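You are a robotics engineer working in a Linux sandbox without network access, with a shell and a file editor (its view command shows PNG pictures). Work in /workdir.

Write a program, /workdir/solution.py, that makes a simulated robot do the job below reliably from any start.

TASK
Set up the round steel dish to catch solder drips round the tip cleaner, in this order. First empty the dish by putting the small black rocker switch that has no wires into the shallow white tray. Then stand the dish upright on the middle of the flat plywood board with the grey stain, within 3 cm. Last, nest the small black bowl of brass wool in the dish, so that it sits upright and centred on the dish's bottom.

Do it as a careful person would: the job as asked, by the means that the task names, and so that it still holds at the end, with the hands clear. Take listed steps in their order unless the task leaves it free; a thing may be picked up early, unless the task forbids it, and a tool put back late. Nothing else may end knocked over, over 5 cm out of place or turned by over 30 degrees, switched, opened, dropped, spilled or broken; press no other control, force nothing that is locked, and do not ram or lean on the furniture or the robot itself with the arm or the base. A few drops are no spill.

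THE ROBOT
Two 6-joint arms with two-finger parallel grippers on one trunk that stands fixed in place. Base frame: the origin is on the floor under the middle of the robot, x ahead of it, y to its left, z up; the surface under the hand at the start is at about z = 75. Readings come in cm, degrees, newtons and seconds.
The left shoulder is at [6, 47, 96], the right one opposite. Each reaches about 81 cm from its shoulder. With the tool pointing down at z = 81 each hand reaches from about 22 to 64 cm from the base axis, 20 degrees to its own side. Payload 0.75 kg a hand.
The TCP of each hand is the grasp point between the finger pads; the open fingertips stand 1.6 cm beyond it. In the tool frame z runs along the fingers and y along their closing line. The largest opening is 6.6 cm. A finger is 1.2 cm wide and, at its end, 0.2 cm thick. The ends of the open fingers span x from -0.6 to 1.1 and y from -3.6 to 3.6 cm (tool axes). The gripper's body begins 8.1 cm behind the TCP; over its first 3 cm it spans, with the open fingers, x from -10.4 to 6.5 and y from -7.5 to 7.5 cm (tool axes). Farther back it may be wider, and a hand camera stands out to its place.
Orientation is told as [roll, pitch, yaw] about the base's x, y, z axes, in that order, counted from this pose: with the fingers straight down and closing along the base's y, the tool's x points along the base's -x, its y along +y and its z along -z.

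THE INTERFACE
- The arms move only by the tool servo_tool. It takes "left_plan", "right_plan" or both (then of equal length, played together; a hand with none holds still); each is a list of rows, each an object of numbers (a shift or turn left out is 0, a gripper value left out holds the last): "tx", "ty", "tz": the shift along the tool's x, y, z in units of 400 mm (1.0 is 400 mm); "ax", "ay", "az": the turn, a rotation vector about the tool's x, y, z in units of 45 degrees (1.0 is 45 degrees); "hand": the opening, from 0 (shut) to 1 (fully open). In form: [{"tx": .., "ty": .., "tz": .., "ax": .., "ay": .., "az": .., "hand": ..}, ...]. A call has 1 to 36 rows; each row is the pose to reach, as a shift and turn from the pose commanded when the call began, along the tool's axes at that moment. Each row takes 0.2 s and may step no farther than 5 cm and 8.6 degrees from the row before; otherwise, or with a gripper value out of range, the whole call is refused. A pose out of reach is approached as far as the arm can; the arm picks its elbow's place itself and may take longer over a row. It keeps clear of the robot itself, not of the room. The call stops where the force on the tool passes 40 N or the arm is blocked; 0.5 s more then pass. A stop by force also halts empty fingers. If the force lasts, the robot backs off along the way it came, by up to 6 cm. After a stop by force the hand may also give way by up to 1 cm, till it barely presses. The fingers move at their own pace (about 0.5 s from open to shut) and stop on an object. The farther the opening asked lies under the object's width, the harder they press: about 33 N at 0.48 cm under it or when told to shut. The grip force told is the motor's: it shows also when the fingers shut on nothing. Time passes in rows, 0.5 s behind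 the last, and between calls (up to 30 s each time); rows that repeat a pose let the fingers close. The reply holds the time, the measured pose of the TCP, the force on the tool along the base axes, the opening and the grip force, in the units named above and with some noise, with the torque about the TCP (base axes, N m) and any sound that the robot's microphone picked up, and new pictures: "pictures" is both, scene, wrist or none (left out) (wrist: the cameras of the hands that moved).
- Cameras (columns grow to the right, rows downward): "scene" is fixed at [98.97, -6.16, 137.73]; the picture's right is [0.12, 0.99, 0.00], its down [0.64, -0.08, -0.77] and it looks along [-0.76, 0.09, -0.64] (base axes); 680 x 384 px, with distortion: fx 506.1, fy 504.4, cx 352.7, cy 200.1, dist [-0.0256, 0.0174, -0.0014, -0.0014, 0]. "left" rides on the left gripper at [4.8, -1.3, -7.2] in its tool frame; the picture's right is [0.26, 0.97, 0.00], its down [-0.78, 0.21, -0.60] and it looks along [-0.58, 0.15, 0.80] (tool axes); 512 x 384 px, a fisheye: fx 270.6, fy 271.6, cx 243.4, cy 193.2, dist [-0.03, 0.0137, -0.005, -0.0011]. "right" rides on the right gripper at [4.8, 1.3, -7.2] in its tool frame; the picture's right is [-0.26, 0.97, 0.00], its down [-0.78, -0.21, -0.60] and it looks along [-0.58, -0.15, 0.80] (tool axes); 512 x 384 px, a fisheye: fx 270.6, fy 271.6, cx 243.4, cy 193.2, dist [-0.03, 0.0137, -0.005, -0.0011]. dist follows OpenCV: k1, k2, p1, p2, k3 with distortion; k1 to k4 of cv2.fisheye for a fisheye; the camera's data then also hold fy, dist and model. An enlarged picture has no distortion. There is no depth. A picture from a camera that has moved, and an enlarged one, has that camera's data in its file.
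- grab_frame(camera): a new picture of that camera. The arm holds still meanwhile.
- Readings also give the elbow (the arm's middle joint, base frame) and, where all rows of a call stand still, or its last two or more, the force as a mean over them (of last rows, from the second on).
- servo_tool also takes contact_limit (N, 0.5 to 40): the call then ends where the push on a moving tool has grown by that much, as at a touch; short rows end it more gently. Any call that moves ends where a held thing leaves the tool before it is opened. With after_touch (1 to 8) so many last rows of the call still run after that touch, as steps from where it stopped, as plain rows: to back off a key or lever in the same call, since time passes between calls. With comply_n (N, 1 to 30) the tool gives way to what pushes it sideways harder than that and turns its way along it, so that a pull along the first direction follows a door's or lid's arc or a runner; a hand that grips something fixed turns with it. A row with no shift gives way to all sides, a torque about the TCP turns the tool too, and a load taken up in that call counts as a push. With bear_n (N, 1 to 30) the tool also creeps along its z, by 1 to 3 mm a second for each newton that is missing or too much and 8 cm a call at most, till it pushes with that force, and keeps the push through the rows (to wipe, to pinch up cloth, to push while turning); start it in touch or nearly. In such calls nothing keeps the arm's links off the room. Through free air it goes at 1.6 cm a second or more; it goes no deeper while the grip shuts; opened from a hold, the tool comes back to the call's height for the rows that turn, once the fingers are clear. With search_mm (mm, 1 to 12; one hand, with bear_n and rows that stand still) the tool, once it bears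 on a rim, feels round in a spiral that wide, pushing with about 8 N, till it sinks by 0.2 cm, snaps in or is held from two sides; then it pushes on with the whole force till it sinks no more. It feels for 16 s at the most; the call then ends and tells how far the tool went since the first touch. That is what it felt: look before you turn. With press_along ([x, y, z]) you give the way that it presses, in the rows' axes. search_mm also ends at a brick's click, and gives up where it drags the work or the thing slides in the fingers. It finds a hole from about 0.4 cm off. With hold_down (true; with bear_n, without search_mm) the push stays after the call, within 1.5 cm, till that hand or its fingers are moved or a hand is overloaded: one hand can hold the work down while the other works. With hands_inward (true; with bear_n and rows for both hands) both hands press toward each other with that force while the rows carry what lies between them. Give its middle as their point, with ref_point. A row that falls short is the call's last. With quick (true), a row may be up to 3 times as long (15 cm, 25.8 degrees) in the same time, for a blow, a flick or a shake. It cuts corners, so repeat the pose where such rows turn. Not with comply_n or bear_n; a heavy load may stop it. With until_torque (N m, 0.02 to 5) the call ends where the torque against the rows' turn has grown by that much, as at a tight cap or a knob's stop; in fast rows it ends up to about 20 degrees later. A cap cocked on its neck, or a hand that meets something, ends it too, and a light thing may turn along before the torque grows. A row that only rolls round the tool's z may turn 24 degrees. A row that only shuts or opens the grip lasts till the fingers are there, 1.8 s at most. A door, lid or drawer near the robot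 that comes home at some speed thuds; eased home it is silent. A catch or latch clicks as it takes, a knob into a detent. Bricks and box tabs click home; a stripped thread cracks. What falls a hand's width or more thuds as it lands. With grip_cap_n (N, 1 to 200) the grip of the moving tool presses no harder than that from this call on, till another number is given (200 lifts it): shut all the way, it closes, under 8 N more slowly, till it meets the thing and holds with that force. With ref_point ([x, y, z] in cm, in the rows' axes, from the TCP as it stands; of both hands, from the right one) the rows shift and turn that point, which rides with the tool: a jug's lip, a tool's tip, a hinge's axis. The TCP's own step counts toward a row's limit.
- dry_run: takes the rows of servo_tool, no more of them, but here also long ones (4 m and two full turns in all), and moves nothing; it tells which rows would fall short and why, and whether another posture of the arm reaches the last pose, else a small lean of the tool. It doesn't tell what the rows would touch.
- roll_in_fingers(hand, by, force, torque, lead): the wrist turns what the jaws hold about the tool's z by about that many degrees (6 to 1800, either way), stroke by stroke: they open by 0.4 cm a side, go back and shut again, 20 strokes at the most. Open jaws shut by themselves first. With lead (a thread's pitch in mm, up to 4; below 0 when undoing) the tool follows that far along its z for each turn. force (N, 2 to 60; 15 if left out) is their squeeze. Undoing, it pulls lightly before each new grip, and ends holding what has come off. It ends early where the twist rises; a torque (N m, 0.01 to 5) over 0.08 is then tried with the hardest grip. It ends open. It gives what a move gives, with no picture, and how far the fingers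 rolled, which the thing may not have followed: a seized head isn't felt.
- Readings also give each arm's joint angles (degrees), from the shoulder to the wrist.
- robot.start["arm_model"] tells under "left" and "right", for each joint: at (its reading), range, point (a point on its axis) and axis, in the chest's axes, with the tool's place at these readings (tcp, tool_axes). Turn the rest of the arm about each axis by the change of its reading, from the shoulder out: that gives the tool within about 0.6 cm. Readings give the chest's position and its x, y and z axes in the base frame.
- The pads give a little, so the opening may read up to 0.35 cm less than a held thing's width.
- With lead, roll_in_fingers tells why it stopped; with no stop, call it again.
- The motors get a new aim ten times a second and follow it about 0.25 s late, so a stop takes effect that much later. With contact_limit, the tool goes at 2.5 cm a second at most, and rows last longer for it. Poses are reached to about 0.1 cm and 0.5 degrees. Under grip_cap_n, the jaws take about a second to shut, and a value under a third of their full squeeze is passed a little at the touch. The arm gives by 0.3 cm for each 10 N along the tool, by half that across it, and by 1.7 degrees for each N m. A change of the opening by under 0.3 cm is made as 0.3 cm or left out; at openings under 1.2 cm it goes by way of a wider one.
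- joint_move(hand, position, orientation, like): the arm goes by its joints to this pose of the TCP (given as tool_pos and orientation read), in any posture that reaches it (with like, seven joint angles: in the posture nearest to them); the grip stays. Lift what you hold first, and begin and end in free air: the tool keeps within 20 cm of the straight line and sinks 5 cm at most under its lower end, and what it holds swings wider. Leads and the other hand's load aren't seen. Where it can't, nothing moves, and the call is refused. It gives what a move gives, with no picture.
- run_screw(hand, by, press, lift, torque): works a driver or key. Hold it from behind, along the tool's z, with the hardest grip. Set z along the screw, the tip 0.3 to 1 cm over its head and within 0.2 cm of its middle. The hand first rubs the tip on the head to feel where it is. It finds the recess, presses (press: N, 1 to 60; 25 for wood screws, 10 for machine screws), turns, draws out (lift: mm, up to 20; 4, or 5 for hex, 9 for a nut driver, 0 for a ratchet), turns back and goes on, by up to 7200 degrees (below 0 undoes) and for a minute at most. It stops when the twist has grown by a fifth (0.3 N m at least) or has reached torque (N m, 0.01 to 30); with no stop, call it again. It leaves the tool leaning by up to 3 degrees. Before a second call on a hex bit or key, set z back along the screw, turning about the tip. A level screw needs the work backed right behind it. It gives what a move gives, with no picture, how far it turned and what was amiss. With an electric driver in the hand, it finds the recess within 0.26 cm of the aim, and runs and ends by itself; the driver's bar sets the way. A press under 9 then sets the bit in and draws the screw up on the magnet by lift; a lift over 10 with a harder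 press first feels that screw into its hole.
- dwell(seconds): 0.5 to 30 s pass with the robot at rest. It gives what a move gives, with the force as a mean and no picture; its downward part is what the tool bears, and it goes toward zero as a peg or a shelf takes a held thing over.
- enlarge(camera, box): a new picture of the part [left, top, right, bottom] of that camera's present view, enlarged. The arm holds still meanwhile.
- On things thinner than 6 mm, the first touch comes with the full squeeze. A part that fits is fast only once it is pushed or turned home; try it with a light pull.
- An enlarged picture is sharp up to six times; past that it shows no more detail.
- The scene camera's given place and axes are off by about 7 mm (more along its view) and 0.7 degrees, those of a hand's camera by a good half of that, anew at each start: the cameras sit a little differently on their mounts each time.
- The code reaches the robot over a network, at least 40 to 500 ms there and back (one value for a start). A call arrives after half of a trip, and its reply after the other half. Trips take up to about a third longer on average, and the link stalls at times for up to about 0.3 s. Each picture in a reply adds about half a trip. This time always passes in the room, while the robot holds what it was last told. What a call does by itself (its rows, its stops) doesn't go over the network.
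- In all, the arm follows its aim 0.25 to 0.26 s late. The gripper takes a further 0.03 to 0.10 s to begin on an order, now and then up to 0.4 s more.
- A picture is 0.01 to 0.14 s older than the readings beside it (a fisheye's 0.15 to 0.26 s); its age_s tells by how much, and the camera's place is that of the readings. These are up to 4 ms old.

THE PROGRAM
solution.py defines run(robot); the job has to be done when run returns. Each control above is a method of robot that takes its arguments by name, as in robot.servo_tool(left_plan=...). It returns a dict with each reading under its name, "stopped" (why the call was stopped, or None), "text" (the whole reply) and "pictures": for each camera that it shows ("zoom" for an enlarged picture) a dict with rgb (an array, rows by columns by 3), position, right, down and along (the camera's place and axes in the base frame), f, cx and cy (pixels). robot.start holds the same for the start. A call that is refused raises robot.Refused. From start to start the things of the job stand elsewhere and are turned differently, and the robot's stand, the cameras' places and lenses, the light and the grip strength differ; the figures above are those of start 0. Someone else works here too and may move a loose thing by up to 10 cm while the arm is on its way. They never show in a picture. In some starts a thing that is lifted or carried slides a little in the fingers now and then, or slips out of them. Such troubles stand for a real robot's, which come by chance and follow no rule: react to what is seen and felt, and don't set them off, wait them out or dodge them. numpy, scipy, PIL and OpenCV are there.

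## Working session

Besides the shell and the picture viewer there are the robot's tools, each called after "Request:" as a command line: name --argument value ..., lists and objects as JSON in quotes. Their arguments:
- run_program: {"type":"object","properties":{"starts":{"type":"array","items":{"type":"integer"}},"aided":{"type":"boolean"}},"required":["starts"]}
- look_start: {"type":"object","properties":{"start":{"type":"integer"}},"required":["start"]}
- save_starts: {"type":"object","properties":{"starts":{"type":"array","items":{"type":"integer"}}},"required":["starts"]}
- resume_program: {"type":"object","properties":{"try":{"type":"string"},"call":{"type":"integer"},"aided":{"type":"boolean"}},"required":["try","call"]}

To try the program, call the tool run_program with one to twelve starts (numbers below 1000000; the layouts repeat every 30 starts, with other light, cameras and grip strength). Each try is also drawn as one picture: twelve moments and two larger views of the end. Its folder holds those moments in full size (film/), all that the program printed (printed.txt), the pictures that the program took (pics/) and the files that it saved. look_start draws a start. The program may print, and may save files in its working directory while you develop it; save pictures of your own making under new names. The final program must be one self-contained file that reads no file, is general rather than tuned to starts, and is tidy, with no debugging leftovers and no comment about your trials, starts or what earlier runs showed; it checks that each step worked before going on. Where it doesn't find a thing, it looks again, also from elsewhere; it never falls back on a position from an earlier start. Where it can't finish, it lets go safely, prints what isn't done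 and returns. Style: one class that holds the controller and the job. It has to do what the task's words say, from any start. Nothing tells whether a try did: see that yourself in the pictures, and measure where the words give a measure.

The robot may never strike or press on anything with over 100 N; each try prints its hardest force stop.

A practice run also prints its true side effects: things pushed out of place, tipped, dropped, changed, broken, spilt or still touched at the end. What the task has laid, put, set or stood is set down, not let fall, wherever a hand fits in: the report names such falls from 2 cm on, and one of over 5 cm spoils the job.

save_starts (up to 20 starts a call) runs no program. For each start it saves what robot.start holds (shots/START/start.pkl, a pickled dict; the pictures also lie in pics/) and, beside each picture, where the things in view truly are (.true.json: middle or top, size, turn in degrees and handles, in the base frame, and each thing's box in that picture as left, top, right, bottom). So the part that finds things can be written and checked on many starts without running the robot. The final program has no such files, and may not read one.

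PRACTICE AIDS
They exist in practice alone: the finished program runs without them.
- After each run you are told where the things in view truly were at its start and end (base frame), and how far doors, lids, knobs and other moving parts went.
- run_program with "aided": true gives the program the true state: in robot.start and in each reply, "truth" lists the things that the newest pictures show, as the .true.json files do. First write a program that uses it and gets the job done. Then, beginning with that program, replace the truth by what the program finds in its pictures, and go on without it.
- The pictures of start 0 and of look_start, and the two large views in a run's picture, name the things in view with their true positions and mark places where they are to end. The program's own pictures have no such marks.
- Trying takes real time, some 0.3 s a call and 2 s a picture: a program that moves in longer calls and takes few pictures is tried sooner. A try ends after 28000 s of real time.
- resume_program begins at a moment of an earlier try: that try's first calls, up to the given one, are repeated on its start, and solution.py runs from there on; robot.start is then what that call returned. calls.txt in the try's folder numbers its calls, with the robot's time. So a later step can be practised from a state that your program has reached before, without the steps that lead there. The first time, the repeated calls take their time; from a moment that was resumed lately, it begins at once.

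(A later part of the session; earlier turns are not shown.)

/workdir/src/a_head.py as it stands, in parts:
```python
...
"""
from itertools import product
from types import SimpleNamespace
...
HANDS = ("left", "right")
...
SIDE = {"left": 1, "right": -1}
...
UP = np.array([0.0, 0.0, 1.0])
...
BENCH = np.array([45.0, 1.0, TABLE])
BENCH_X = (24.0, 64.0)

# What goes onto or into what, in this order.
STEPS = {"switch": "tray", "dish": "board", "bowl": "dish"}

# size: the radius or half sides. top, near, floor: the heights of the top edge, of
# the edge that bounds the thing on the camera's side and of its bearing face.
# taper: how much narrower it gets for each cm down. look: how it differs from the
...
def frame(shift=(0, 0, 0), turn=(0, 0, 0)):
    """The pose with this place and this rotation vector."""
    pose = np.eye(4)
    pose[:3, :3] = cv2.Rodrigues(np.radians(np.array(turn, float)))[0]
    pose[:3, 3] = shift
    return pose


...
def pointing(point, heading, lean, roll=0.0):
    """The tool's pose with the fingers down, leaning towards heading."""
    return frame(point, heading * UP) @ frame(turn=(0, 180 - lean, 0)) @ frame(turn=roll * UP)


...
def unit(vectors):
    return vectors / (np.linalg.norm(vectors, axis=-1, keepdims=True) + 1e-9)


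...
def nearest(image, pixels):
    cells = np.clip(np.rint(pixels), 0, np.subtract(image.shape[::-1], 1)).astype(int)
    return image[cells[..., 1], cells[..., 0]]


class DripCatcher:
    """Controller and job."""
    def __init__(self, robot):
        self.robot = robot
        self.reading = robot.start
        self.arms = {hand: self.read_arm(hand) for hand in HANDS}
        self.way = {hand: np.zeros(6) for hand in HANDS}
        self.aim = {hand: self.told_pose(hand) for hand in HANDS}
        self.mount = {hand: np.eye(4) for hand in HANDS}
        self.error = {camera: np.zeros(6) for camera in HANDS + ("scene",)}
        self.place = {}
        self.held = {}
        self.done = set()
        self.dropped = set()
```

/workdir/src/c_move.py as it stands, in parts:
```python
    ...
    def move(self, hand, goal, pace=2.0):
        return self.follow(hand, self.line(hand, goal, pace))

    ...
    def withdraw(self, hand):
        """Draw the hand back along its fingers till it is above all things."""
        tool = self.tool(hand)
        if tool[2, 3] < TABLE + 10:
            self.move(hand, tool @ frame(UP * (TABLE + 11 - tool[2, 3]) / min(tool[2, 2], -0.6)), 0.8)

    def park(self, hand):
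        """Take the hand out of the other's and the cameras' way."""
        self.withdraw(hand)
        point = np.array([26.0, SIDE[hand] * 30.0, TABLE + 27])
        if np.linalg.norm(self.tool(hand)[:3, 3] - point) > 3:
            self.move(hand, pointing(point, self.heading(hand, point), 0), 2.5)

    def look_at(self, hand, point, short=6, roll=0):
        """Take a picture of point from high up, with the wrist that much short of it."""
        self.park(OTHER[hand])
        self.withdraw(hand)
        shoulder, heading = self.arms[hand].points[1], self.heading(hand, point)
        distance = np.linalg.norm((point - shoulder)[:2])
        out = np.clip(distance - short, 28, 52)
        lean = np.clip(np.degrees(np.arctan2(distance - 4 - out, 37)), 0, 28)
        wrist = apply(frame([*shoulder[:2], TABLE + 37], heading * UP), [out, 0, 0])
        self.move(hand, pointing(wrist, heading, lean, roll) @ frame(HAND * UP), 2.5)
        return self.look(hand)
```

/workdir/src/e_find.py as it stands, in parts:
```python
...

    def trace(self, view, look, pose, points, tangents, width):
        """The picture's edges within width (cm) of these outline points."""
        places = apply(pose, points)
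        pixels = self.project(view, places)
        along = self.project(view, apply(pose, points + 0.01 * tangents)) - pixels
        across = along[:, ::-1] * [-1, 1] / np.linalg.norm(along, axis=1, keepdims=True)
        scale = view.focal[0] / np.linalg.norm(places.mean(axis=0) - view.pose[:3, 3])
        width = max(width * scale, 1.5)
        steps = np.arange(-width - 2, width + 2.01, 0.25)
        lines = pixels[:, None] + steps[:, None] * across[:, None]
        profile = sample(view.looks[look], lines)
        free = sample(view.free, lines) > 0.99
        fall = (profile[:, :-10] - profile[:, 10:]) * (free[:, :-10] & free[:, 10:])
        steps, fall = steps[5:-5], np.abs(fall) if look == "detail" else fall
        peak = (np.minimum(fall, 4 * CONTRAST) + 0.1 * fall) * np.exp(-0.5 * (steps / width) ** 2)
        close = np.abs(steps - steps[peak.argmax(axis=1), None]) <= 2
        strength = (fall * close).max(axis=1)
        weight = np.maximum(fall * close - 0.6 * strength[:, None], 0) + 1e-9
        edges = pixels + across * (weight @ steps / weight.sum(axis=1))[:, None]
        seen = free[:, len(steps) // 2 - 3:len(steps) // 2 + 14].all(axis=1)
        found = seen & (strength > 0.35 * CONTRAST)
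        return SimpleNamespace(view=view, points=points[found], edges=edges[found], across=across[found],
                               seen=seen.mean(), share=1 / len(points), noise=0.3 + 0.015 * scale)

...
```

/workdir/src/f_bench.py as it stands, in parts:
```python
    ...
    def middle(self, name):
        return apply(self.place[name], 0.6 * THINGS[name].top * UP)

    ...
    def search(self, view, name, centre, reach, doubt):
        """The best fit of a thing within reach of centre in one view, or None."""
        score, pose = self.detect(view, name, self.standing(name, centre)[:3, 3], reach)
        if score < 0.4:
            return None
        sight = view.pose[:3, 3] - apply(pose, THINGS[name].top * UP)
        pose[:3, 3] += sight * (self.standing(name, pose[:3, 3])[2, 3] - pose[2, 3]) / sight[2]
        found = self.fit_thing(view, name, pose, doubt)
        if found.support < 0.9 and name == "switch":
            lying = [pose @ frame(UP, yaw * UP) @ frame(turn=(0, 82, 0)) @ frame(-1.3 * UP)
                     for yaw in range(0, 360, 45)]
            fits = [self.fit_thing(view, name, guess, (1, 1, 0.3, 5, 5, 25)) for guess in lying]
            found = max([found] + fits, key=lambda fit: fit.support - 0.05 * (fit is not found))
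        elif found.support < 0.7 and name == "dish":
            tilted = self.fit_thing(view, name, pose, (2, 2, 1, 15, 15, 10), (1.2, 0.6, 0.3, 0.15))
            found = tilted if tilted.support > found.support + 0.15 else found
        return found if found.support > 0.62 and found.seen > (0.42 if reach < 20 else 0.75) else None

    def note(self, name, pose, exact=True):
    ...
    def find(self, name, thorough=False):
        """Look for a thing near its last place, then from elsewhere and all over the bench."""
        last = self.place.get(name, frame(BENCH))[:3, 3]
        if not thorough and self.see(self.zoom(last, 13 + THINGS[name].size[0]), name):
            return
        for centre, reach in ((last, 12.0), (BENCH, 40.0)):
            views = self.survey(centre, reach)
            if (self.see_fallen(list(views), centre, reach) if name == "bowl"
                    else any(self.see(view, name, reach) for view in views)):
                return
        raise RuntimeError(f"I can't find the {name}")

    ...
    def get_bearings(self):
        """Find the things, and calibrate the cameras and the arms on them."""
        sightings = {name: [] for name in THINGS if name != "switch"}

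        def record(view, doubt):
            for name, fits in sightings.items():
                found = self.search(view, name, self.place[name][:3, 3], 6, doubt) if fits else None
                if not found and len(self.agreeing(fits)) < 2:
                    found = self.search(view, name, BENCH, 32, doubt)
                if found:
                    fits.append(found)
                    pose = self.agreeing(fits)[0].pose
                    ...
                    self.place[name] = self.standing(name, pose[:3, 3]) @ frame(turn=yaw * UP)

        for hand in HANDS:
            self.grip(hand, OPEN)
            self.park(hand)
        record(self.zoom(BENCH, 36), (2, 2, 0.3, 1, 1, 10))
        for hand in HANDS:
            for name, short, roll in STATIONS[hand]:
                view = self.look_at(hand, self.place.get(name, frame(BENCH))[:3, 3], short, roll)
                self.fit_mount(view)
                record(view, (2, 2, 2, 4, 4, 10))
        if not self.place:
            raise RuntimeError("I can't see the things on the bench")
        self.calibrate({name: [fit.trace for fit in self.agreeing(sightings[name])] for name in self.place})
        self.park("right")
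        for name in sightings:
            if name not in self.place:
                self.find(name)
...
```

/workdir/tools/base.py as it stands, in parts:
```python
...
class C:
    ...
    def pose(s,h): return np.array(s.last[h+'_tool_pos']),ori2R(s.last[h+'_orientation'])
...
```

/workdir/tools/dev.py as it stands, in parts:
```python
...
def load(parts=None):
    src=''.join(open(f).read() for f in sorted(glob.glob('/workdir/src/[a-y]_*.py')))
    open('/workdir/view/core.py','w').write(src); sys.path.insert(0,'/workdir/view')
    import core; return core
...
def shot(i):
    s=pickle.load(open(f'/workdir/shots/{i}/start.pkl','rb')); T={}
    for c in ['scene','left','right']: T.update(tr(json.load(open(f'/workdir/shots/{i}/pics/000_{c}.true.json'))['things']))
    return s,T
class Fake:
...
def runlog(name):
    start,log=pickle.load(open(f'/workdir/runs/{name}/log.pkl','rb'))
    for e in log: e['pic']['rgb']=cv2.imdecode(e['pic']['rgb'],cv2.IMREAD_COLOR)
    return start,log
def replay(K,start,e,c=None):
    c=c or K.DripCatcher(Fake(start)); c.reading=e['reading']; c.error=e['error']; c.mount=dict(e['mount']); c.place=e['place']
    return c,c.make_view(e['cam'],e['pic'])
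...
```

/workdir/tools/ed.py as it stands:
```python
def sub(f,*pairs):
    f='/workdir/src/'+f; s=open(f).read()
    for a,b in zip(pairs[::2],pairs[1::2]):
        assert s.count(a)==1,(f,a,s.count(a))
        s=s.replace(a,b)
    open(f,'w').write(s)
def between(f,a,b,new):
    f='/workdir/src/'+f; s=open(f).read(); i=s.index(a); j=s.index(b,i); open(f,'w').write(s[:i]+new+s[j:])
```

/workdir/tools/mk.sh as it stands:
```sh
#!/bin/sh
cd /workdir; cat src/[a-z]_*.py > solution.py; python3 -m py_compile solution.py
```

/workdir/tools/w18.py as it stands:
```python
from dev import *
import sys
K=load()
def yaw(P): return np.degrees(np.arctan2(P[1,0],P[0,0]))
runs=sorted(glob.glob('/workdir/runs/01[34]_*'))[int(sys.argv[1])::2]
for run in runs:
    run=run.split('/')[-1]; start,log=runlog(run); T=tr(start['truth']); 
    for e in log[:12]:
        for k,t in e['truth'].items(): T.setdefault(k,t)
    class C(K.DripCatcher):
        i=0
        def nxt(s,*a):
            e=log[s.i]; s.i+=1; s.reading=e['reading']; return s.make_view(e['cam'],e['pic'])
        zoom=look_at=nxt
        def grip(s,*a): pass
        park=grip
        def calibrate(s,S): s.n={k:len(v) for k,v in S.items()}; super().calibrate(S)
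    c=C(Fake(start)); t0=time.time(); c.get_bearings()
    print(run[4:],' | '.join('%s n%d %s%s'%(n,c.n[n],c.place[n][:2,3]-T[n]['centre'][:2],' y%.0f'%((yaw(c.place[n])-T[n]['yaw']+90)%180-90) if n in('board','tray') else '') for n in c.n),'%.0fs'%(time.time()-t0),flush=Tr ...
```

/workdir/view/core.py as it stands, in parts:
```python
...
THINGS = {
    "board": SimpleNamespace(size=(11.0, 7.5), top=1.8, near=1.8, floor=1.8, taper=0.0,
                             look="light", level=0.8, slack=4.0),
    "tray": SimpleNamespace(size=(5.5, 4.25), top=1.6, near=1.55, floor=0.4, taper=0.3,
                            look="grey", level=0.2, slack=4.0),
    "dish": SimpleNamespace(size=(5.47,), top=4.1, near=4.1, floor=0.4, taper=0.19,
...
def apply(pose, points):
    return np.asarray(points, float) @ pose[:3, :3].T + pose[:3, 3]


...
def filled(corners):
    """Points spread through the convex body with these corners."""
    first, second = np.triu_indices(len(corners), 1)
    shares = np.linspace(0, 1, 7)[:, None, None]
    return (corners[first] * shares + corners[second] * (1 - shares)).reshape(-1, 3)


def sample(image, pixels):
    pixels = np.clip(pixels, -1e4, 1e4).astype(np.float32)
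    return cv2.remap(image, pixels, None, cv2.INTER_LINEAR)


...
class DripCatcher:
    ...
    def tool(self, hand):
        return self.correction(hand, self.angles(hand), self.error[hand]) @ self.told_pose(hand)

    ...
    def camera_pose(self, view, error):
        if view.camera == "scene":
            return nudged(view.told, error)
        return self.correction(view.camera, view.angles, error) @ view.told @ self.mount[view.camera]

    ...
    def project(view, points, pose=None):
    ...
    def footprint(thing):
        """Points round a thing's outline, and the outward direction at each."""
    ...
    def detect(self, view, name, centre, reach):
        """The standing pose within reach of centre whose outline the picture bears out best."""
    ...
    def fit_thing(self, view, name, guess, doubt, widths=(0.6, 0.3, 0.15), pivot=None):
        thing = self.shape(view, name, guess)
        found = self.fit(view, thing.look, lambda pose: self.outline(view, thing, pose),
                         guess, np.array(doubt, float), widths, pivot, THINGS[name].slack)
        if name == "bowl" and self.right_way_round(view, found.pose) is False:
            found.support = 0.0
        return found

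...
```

```bash
cd /workdir/tools && cat > w21.py <<'E'
from dev import *
K=load()
runs=sorted(glob.glob('/workdir/runs/01[34]_*')+glob.glob('/workdir/runs/032_*'))[int(sys.argv[1])::2]
out=[]
for run in runs:
    run=run.split('/')[-1]; start,log=runlog(run); T=tr(start['truth'])
    for e in log[:12]:
        for k,t in e['truth'].items(): T.setdefault(k,t)
    for i,e in enumerate(log[:11]):
        c,v=replay(K,start,e); c.place={}
        if e['cam']!='scene': c.mount=dict(log[11]['mount']); v.pose=c.camera_pose(v,np.zeros(6))
        for name in ('board','tray'):
            s,D=c.detect(v,name,K.BENCH,32)
            if s<.4: continue
            f=c.fit_thing(v,name,D,(2,2,2,4,4,10) if e['cam']!='scene' else (2,2,.3,1,1,10))
            t=e['truth'].get(name,T[name])
            ok=np.linalg.norm(f.pose[:2,3]-t['centre'][:2])<4 and abs((np.degrees(np.arctan2(f.pose[1,0],f.pose[0,0]))-t['yaw']+90)%180-90)<12
            th=K.THINGS[name]; pts=K.filled(c.footprint(th)[0][::4]*.85)+th.top*K.UP
            px=c.project(v,K.apply(f.pose,pts))[None]; fr=K.sample(v.free,px)[0]>.99; r=np.hypot(*pts[:,:2].T)
            g=K.sample(v.looks['grey'],px)[0]; L=K.sample(v.looks[th.look],px)[0]
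            med=lambda a: np.median(a) if len(a) else np.nan
            out.append((run,i,e['cam'],name,ok,s,f.support,f.seen,f.pose[:3,3],med(g[fr&(r<2)])-med(g[fr&(r>5)]),med(L[fr]),np.mean(L[fr]>th.level) if fr.any() else 0))
pickle.dump(out,open('/workdir/view/w21_%s.pkl'%sys.argv[1],'wb'))
E
(OMP_NUM_THREADS=1 python3 w21.py 0 & OMP_NUM_THREADS=1 python3 w21.py 1; wait); python3 - <<'E'
import pickle,numpy as np
np.set_printoptions(precision=1,suppress=True)
o=sum([pickle.load(open('/workdir/view/w21_%d.pkl'%i,'rb')) for i in (0,1)],[])
for name in('board','tray'):
    print(name,'true: n',sum(r[4] for r in o if r[3]==name),'false',sum(not r[4] for r in o if r[3]==name))
    tr=[r for r in o if r[3]==name and r[4] and r[6]>.62 and r[7]>.42]
    for k,lab in((6,'support'),(7,'seen'),(9,'stain'),(10,'level'),(11,'inside')): print('  ',lab,np.nanpercentile([r[k] for r in tr if r[2]!='scene'],[0,5,25,50,75,100]).round(2).tolist(),np.nanpercentile([r[k] for r in tr if r[2]=='scene'],[0,5,50,100]).round(2).tolist())
    for r in o:
        if r[3]==name and not r[4] and r[6]>.62 and r[7]>.42: print('   F',r[0],r[1],r[2],'det %.2f sup %.2f seen %.2f'%r[5:8],r[8],'stain %.3f level %.2f inside %.2f'%r[9:])
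E
```

```text
board true: n 193 false 115
   support [0.73, 0.98, 1.0, 1.0, 1.0, 1.0] [1.0, 1.0, 1.0, 1.0]
   seen [0.43, 0.46, 0.57, 0.8, 0.89, 1.0] [1.0, 1.0, 1.0, 1.0]
   stain [0.03, 0.09, 0.11, 0.12, 0.13, 0.16] [0.1, 0.11, 0.12, 0.15]
   level [1.13, 1.19, 1.24, 1.3, 1.32, 1.45] [1.23, 1.25, 1.3, 1.34]
   inside [0.8, 1.0, 1.0, 1.0, 1.0, 1.0] [1.0, 1.0, 1.0, 1.0]
   F 013_start2 1 left det 0.77 sup 0.82 seen 0.68 [ 62.4 -26.   75.4] stain -0.009 level 1.14 inside 0.94
   F 013_start2 5 left det 0.90 sup 1.00 seen 0.45 [ 63.2 -27.6  75. ] stain nan level 1.16 inside 1.00
   F 013_start2 7 right det 0.67 sup 0.65 seen 0.71 [ 63.5 -24.6  75.2] stain nan level 1.14 inside 1.00
   F 013_start2 9 right det 0.68 sup 0.69 seen 0.52 [53.  28.2 75.9] stain -0.003 level 1.06 inside 0.99
   F 013_start4 1 left det 0.76 sup 0.87 seen 0.54 [ 63.3 -23.7  74.9] stain -0.008 level 1.24 inside 0.66
   F 013_start4 9 right det 0.77 sup 0.76 seen 0.45 [53.9 28.6 75.1] stain nan level 1.08 inside 1.00
   F 013_start6 9 right det 0.75 sup 0.74 seen 0.48 [55.4 18.  75.1] stain nan level 1.14 inside 1.00
   F 014_start10 9 right det 0.69 sup 0.77 seen 0.54 [53.6 26.6 75.2] stain 0.009 level 1.09 inside 0.99
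   F 014_start12 9 right det 0.70 sup 0.73 seen 0.46 [55.2 22.  75. ] stain nan level 1.07 inside 1.00
   F 014_start14 2 left det 0.86 sup 0.93 seen 0.48 [ 52.1 -20.8  75.1] stain 0.002 level 1.16 inside 1.00
   F 014_start14 5 left det 0.66 sup 0.96 seen 0.48 [ 60.3 -28.7  74.9] stain nan level 1.13 inside 1.00
   F 014_start14 9 right det 0.67 sup 0.67 seen 0.48 [55.2 21.8 75.2] stain nan level 1.08 inside 1.00
   F 014_start16 1 left det 0.91 sup 1.00 seen 0.50 [ 60.  -22.   75.1] stain -0.004 level 1.06 inside 1.00
   F 014_start16 2 left det 0.86 sup 0.93 seen 0.54 [ 56.2 -20.1  75.1] stain -0.009 level 1.14 inside 1.00
   F 014_start16 5 left det 0.81 sup 0.85 seen 0.59 [ 62.3 -25.7  75.2] stain -0.000 level 1.13 inside 1.00
   F 014_start18 4 left det 0.63 sup 0.71 seen 0.55 [29.4 -5.5 75.4] stain -0.014 level 1.28 inside 0.86
   F 014_start8 1 left det 0.67 sup 0.71 seen 0.62 [ 62.2 -26.   75. ] stain -0.000 level 1.13 inside 0.74
   F 014_start8 5 left det 0.69 sup 0.62 seen 0.43 [48.2 18.2 75. ] stain 0.002 level 1.06 inside 0.99
   F 014_start8 9 right det 0.71 sup 0.74 seen 0.48 [54.5 23.3 74.9] stain nan level 1.09 inside 1.00
   F 032_start30 2 left det 0.76 sup 0.80 seen 0.62 [ 32.7 -16.3  75. ] stain 0.078 level 1.28 inside 0.99
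   F 032_start30 4 left det 0.71 sup 0.82 seen 0.59 [ 29.2 -10.9  74.8] stain -0.055 level 1.27 inside 1.00
   F 032_start30 7 right det 0.61 sup 0.65 seen 0.66 [ 50.4 -12.6  75.3] stain 0.082 level 0.95 inside 0.82
   F 032_start30 10 right det 0.75 sup 0.65 seen 0.61 [50.  18.9 75.5] stain nan level 1.07 inside 1.00
   F 032_start32 1 left det 0.64 sup 0.74 seen 0.55 [ 60.2 -23.4  74.9] stain 0.113 level 1.07 inside 0.52
   F 032_start32 3 left det 0.72 sup 0.63 seen 0.48 [54.5 25.9 75.8] stain nan level 1.09 inside 1.00
   F 032_start32 7 right det 0.73 sup 0.67 seen 0.75 [ 63.7 -24.8  75.2] stain nan level 1.15 inside 1.00
   F 032_start32 9 right det 0.69 sup 0.67 seen 0.54 [53.9 27.7 75.2] stain nan level 1.09 inside 1.00
   F 032_start34 1 left det 0.65 sup 0.72 seen 0.52 [ 60.4 -20.1  74.9] stain 0.193 level 1.07 inside 0.56
   F 032_start34 9 right det 0.71 sup 0.70 seen 0.48 [54.5 28.8 74.9] stain 0.003 level 1.11 inside 1.00
   F 032_start38 1 left det 0.73 sup 0.76 seen 0.61 [ 62.5 -26.1  75.1] stain -0.003 level 1.22 inside 1.00
   F 032_start38 3 left det 0.69 sup 0.64 seen 0.45 [53.3 21.8 75.1] stain nan level 1.03 inside 1.00
   F 032_start38 4 left det 0.79 sup 0.85 seen 0.48 [ 62.5 -26.   75.1] stain nan level 1.19 inside 1.00
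   F 032_start38 9 right det 0.72 sup 0.67 seen 0.48 [54.5 23.2 74.9] stain nan level 1.10 inside 1.00
   F 013_start3 4 left det 0.80 sup 0.86 seen 0.50 [ 56.8 -28.2  75.3] stain 0.003 level 1.12 inside 1.00
   F 013_start5 9 right det 0.75 sup 0.67 seen 0.48 [55.2 18.1 75.2] stain -0.002 level 1.11 inside 1.00
   F 013_start7 1 left det 0.73 sup 0.74 seen 0.68 [ 60.  -25.9  75.2] stain -0.020 level 1.16 inside 1.00
   F 013_start7 4 left det 0.91 sup 1.00 seen 0.50 [ 63.2 -29.8  75.1] stain -0.012 level 1.11 inside 1.00
   F 013_start7 9 right det 0.75 sup 0.70 seen 0.48 [55.5 22.1 75.2] stain -0.002 level 1.10 inside 1.00
   F 014_start11 1 left det 0.58 sup 0.84 seen 0.57 [55.5 15.4 76.2] stain 0.015 level 1.07 inside 0.97
   F 014_start11 9 right det 0.66 sup 0.67 seen 0.54 [56.8 17.1 74.8] stain -0.007 level 1.08 inside 1.00
   F 014_start13 1 left det 0.76 sup 0.79 seen 0.59 [ 63.5 -24.8  75. ] stain -0.005 level 1.14 inside 0.93
   F 014_start13 9 right det 0.68 sup 0.76 seen 0.45 [60.9 22.5 75.1] stain nan level 1.09 inside 1.00
   F 014_start15 7 right det 0.60 sup 0.64 seen 0.45 [57.3 25.5 75. ] stain 0.009 level 1.05 inside 0.73
   F 014_start17 1 left det 0.88 sup 1.00 seen 0.46 [ 58.  -20.4  74.9] stain nan level 1.18 inside 1.00
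   F 014_start17 5 left det 0.84 sup 0.96 seen 0.46 [ 60.2 -24.1  75.2] stain nan level 1.14 inside 1.00
   F 014_start17 9 right det 0.72 sup 0.69 seen 0.52 [53.4 27.1 75.2] stain nan level 1.12 inside 1.00
   F 014_start19 3 left det 0.69 sup 0.72 seen 0.45 [ 45.3 -24.2  75. ] stain -0.006 level 1.08 inside 1.00
   F 014_start19 4 left det 0.65 sup 0.72 seen 0.57 [ 32.3 -10.8  74.8] stain -0.040 level 1.30 inside 0.95
   F 014_start9 1 left det 0.66 sup 0.76 seen 0.59 [59.6 21.4 75.8] stain 0.012 level 1.07 inside 1.00
   F 014_start9 9 right det 0.59 sup 0.86 seen 0.52 [47.5 31.9 76.1] stain 0.018 level 1.09 inside 1.00
   F 032_start33 9 right det 0.75 sup 0.68 seen 0.50 [55.4 19.6 75.1] stain 0.018 level 1.13 inside 1.00
   F 032_start35 9 right det 0.75 sup 0.70 seen 0.48 [55.7 18.1 75.2] stain 0.001 level 1.12 inside 1.00
   F 032_start37 1 left det 0.73 sup 0.78 seen 0.73 [ 61.7 -28.7  75.5] stain -0.015 level 1.13 inside 0.67
   F 032_start37 3 left det 0.71 sup 0.68 seen 0.50 [35.2 10.  75.5] stain 0.016 level 0.95 inside 0.98
   F 032_start37 7 right det 0.67 sup 0.70 seen 0.79 [ 62.3 -30.9  75.1] stain nan level 1.11 inside 1.00
   F 032_start37 9 right det 0.71 sup 0.69 seen 0.46 [55.7 22.5 75. ] stain nan level 1.06 inside 1.00
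   F 032_start39 1 left det 0.64 sup 0.81 seen 0.57 [60.4 21.3 75.2] stain 0.018 level 1.05 inside 1.00
   F 032_start39 3 left det 0.71 sup 0.65 seen 0.55 [60.2 21.2 75.7] stain 0.001 level 1.10 inside 1.00
   F 032_start39 9 right det 0.63 sup 0.89 seen 0.48 [47.5 32.  76.2] stain nan level 1.14 inside 1.00
tray true: n 166 false 141
   support [0.78, 0.96, 1.0, 1.0, 1.0, 1.0] [0.75, 0.83, 1.0, 1.0]
   seen [0.43, 0.45, 0.66, 1.0, 1.0, 1.0] [1.0, 1.0, 1.0, 1.0]
   stain [-0.43, -0.02, 0.1, 0.17, 0.21, 0.37] [0.06, 0.08, 0.17, 0.26]
   level [0.37, 0.42, 0.47, 0.52, 0.55, 0.66] [0.3, 0.35, 0.46, 0.52]
   inside [0.69, 0.94, 0.99, 1.0, 1.0, 1.0] [0.82, 0.91, 1.0, 1.0]
   F 013_start4 7 right det 0.66 sup 0.71 seen 0.43 [35.7 24.8 75.2] stain -0.575 level 0.34 inside 0.52
   F 013_start6 7 right det 0.64 sup 0.74 seen 0.82 [53.5  1.4 74.1] stain -0.020 level 0.30 inside 0.90
   F 014_start10 6 right det 0.47 sup 0.73 seen 1.00 [53.9 10.4 75.5] stain 0.123 level 0.26 inside 0.81
   F 014_start12 6 right det 0.43 sup 0.64 seen 1.00 [55.2  5.5 75.7] stain 0.190 level 0.25 inside 0.57
   F 014_start12 8 right det 0.61 sup 0.66 seen 1.00 [54.9  5.7 76. ] stain 0.231 level 0.29 inside 0.81
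   F 014_start14 7 right det 0.51 sup 0.70 seen 0.89 [55.2  9.7 74.8] stain -0.173 level 0.25 inside 0.83
   F 014_start14 10 right det 0.45 sup 0.64 seen 1.00 [53.8  3.1 75.5] stain 0.455 level 0.25 inside 0.80
   F 014_start16 8 right det 0.82 sup 0.97 seen 0.61 [39.6 27.5 74.4] stain 0.066 level 0.60 inside 1.00
   F 014_start18 6 right det 0.44 sup 0.75 seen 1.00 [53.2  3.  75.5] stain 0.046 level 0.25 inside 0.64
   F 014_start18 7 right det 0.60 sup 0.68 seen 0.84 [54.4  7.9 74.8] stain -0.049 level 0.27 inside 0.75
   F 014_start18 9 right det 0.60 sup 0.67 seen 0.59 [29.2 13.9 75.6] stain -0.096 level 0.43 inside 0.79
   F 014_start8 10 right det 0.65 sup 1.00 seen 0.43 [ 63.8 -15.9  75.4] stain -0.016 level 0.25 inside 1.00
   F 032_start32 3 left det 0.56 sup 0.63 seen 0.48 [59.4 29.9 74.5] stain -0.738 level 0.02 inside 0.37
   F 032_start32 10 right det 0.49 sup 0.70 seen 1.00 [54.6 12.5 76.4] stain 0.414 level 0.28 inside 0.79
   F 032_start36 7 right det 0.57 sup 0.69 seen 0.88 [53.   1.  74.2] stain -0.055 level 0.25 inside 0.72
   F 013_start3 4 left det 0.57 sup 0.66 seen 1.00 [54.1 -1.2 75.6] stain 0.123 level 0.32 inside 0.91
   F 013_start5 7 right det 0.61 sup 0.64 seen 0.95 [53.1  1.4 76. ] stain -0.137 level 0.30 inside 0.92
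   F 013_start5 10 right det 0.46 sup 0.66 seen 1.00 [55.6  1.8 77. ] stain 0.657 level 0.34 inside 0.91
   F 013_start7 6 right det 0.90 sup 1.00 seen 0.45 [36.2 14.3 75. ] stain 0.069 level 0.52 inside 1.00
   F 014_start11 8 right det 0.77 sup 1.00 seen 0.77 [41.4 20.8 73.4] stain 0.114 level 0.52 inside 1.00
   F 014_start13 6 right det 0.53 sup 0.75 seen 1.00 [60.2  6.1 76. ] stain 0.073 level 0.31 inside 0.90
   F 014_start15 3 left det 0.55 sup 0.62 seen 0.43 [61.7 30.4 75.1] stain -0.776 level 0.09 inside 0.46
   F 014_start15 7 right det 0.54 sup 0.68 seen 1.00 [58.9 12.1 75.5] stain -0.113 level 0.24 inside 0.77
   F 014_start17 3 left det 0.58 sup 0.63 seen 0.48 [60.7 29.4 74.5] stain -0.721 level 0.02 inside 0.39
   F 014_start17 6 right det 0.49 sup 0.68 seen 1.00 [52.2 12.8 76. ] stain 0.056 level 0.27 inside 0.86
   F 014_start17 10 right det 0.61 sup 0.71 seen 0.61 [54.9 13.5 75.2] stain 0.263 level 0.45 inside 0.95
   F 014_start19 7 right det 0.74 sup 0.77 seen 0.70 [53.2 -3.3 75.4] stain 0.163 level 0.36 inside 0.95
   F 032_start35 7 right det 0.60 sup 0.65 seen 0.82 [53.9  2.8 74.6] stain -0.119 level 0.25 inside 0.82
   F 032_start37 8 right det 0.62 sup 0.66 seen 1.00 [55.   6.2 76.1] stain 0.249 level 0.32 inside 0.90
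   F 032_start39 7 right det 0.53 sup 0.71 seen 1.00 [57.5  7.5 75.5] stain -0.092 level 0.26 inside 0.83
   F 032_start39 10 right det 0.59 sup 0.75 seen 0.50 [62.6 20.9 75.1] stain 0.045 level 0.16 inside 0.48
```

```bash
cd /workdir/tools && cat ed.py && cat > e1.py <<'E'
from ed import *
sub('a_head.py','from itertools import product','from itertools import cycle, product',
'''BENCH_X = (24.0, 64.0)
''','''BENCH_X = (24.0, 64.0)
QUARTERS = BENCH + [(-10, -13, 0), (-10, 13, 0), (9, -13, 0), (9, 13, 0)]
WIDE = 20.0

# Where a parked arm's TCP, wrist and elbow are, seen from its shoulder.
PARKED = np.array([(26.0, 0, 6), (26, 0, 26), (12, 0, 27)])
''',
'''        self.way = {hand''','''        self.rest = {hand: self.parking(hand) for hand in HANDS}
        self.way = {hand''')
between('c_move.py','    def park(self, hand):','    def look_at(','''    def parking(self, hand):
        """The pose at rest in which an arm hides least of the bench from the scene camera."""
        eye, options = np.array(self.robot.start["pictures"]["scene"]["position"]), []
        sights = unit(filled(BENCH + 2 * (QUARTERS - BENCH)) - eye)
        for heading in -SIDE[hand] * np.array([40, 80, 0]):
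            arm = apply(frame(self.arms[hand].points[1], heading * UP), PARKED)
            room = np.linalg.norm(np.cross(filled(arm)[:, None] - eye, sights), axis=-1).min(axis=0)
            options.append((np.mean(room < 8) + 0.03 * (abs(heading) != 40), pointing(arm[0], heading, 0)))
        return min(options, key=lambda option: option[0])[1]

    def park(self, hand):
        """Take the hand out of the other's and the cameras' way."""
        self.withdraw(hand)
        if np.linalg.norm((self.tool(hand) - self.rest[hand])[:3, 3]) > 3:
            self.move(hand, self.rest[hand], 2.5)

''')
sub('e_find.py','''    def trace(self, view''','''    def stained(self, view, pose):
        """Whether the board's grey stain shows where this pose has its middle."""
        thing, greys = THINGS["board"], []
        for share in (0.15, 0.8):
            pixels = self.project(view, apply(pose, share * self.footprint(thing)[0] + thing.top * UP))
            greys.append(np.median(nearest(view.looks["grey"] * view.free, pixels)))
        return greys[0] - greys[1] > 0.04

    def trace(self, view''')
sub('f_bench.py','''        return found if found.support > 0.62 and found.seen > (0.42 if reach < 20 else 0.75) else None
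''','''        if reach < WIDE:
            return found if found.support > 0.62 and found.seen > 0.42 else None
        sure = found.support > 0.8 and found.seen > 0.55
        return found if sure and (name != "board" or self.stained(view, found.pose)) else None
''',
'for centre, reach in ((last, 12.0), (BENCH, 40.0)):','for centre, reach in [(last, 12.0)] + [(quarter, WIDE) for quarter in QUARTERS]:',
'''        sightings = {name: [] for name in THINGS if name != "switch"}
''','''        sightings, unsearched = {name: [] for name in THINGS if name != "switch"}, cycle(QUARTERS)
''',
'''                view = self.look_at(hand, self.place.get(name, frame(BENCH))[:3, 3], short, roll)
''','''                point = self.place[name][:3, 3] if name in self.place else next(unsearched)
                view = self.look_at(hand, point, short, roll)
''')
E
python3 e1.py && cat > w22.py <<'E'
from dev import *
K=load()
S=[shot(i)[0] for i in range(20)]+[pickle.load(open(d+'/log.pkl','rb'))[0] for d in sorted(glob.glob('/workdir/runs/032*'))]
for s in S:
    c=K.DripCatcher(Fake(s)); print(np.array(s['pictures']['scene']['position']).round(),[c.rest[h][:3,3].round() for h in K.HANDS])
print(c.arms['left'].limits)
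E
python3 w22.py
```

```text
def sub(f,*pairs):
    f='/workdir/src/'+f; s=open(f).read()
    for a,b in zip(pairs[::2],pairs[1::2]):
        assert s.count(a)==1,(f,a,s.count(a))
        s=s.replace(a,b)
    open(f,'w').write(s)
def between(f,a,b,new):
    f='/workdir/src/'+f; s=open(f).read(); i=s.index(a); j=s.index(b,i); open(f,'w').write(s[:i]+new+s[j:])
[ 99.  -6. 138.] [array([ 26.,  30., 102.]), array([ 26., -30., 102.])]
[101.  26. 136.] [array([ 26.,  30., 102.]), array([ 26., -30., 102.])]
[ 63. -54. 182.] [array([ 26.,  30., 102.]), array([ 26., -30., 102.])]
[ 89.   4. 145.] [array([ 26.,  30., 102.]), array([ 26., -30., 102.])]
[ 81.  25. 152.] [array([ 26.,  30., 102.]), array([ 26., -30., 102.])]
[ 97.  -3. 138.] [array([ 26.,  30., 102.]), array([ 26., -30., 102.])]
[ 86. -37. 145.] [array([ 26.,  30., 102.]), array([ 26., -30., 102.])]
[ 85. -21. 150.] [array([ 26.,  30., 102.]), array([ 26., -30., 102.])]
[ 81.  33. 146.] [array([ 26.,  30., 102.]), array([ 26., -30., 102.])]
[ 76.  29. 158.] [array([ 26.,  30., 102.]), array([ 26., -30., 102.])]
[ 78.  15. 155.] [array([ 26.,  30., 102.]), array([ 26., -30., 102.])]
[ 82.  18. 152.] [array([ 26.,  30., 102.]), array([ 26., -30., 102.])]
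[ 79. -37. 144.] [array([ 26.,  30., 102.]), array([ 26., -30., 102.])]
[123. -49. 149.] [array([ 26.,  30., 102.]), array([ 26., -30., 102.])]
[ 60. -43. 153.] [array([ 26.,  30., 102.]), array([ 26., -30., 102.])]
[ 94. -22. 143.] [array([ 26.,  30., 102.]), array([ 26., -30., 102.])]
[ 76.  43. 151.] [array([ 26.,  30., 102.]), array([ 26., -30., 102.])]
[ 94.   2. 139.] [array([ 26.,  30., 102.]), array([ 26., -30., 102.])]
[ 82.  47. 137.] [array([ 26.,  30., 102.]), array([ 26., -30., 102.])]
[ 87.  41. 135.] [array([ 26.,  30., 102.]), array([ 26., -30., 102.])]
[ 27.  72. 135.] [array([ 11.,  21., 102.]), array([ 26., -30., 102.])]
[ 89.  51. 136.] [array([ 26.,  30., 102.]), array([ 26., -30., 102.])]
[ 81. -19. 147.] [array([ 26.,  30., 102.]), array([ 26., -30., 102.])]
[ 97.   4. 136.] [array([ 26.,  30., 102.]), array([ 26., -30., 102.])]
[ 68.  47. 150.] [array([ 26.,  30., 102.]), array([ 26., -30., 102.])]
[ 75. -40. 148.] [array([ 26.,  30., 102.]), array([ 26., -30., 102.])]
[102.  -6. 135.] [array([ 26.,  30., 102.]), array([ 26., -30., 102.])]
[ 91.  38. 135.] [array([ 26.,  30., 102.]), array([ 26., -30., 102.])]
[ 77.  40. 145.] [array([ 26.,  30., 102.]), array([ 26., -30., 102.])]
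[ 95.  -4. 150.] [array([ 26.,  30., 102.]), array([ 26., -30., 102.])]
[[-174. -103.   14. -174. -104. -174.]
 [ 174.   69.  177.  174.  125.  174.]]
```

```bash
cd /workdir && sh tools/mk.sh && cd tools && (OMP_NUM_THREADS=1 python3 w18.py 0 > ../view/o0 & OMP_NUM_THREADS=1 python3 w18.py 1 > ../view/o1; wait; cat ../view/o0 ../view/o1)
```

```text
start2 board n6 [0.11 0.16] y0 | tray n5 [0.01 0.22] y0 | dish n10 [0.01 0.27] | bowl n8 [0.22 0.19] 7s
start4 board n7 [-0.  -0.2] y0 | tray n7 [-0.02 -0.24] y-0 | dish n11 [-0.07 -0.32] | bowl n10 [ 0.01 -0.35] 9s
start6 board n5 [ 0.14 -0.17] y0 | tray n6 [ 0.25 -0.25] y-1 | bowl n9 [ 0.16 -0.35] | dish n10 [ 0.18 -0.31] 7s
start3 board n6 [-0.52 -0.12] y0 | tray n5 [-0.46 -0.2 ] y-0 | dish n10 [-0.55 -0.18] | bowl n11 [-0.53 -0.17] 6s
start5 board n6 [-0.65  0.08] y0 | tray n6 [-0.77  0.11] y0 | dish n11 [-0.76  0.16] | bowl n9 [-0.57  0.16] 8s
start7 board n6 [0.17 0.1 ] y-0 | tray n6 [0.04 0.05] y0 | dish n10 [0.04 0.08] | bowl n10 [0.18 0.11] 8s
start11 board n8 [-0.36  0.25] y2 | tray n6 [-0.89  0.42] y1 | dish n10 [-0.63  0.69] | bowl n6 [-0.14  0.48] 7s
start13 board n6 [0.18 0.11] y-0 | tray n4 [0.21 0.18] y1 | dish n11 [0.11 0.2 ] | bowl n10 [0.25 0.19] 6s
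start15 board n5 [-0.22  0.24] y1 | tray n7 [-0.51  0.3 ] y1 | dish n10 [-0.45  0.51] | bowl n9 [-0.12  0.49] 6s
start17 board n5 [0.42 0.26] y0 | tray n5 [0.54 0.01] y-0 | dish n10 [0.4  0.15] | bowl n9 [0.4  0.22] 7s
start19 board n4 [-0.36  0.23] y-0 | tray n5 [-0.47  0.27] y-0 | dish n11 [-0.49  0.28] | bowl n9 [-0.39  0.3 ] 7s
start9 board n7 [-0.1   0.35] y0 | tray n5 [-0.44  0.45] y1 | dish n11 [-0.28  0.62] | bowl n8 [0.07 0.54] 7sTraceback (most recent call last):
  File "/workdir/tools/w18.py", line 18, in <module>
    c=C(Fake(start)); t0=time.time(); c.get_bearings()
                                      ~~~~~~~~~~~~~~^^
  File "/workdir/view/core.py", line 911, in get_bearings
    self.find(name)
    ~~~~~~~~~^^^^^^
  File "/workdir/view/core.py", line 871, in find
    raise RuntimeError(f"I can't find the {name}")
RuntimeError: I can't find the tray
```

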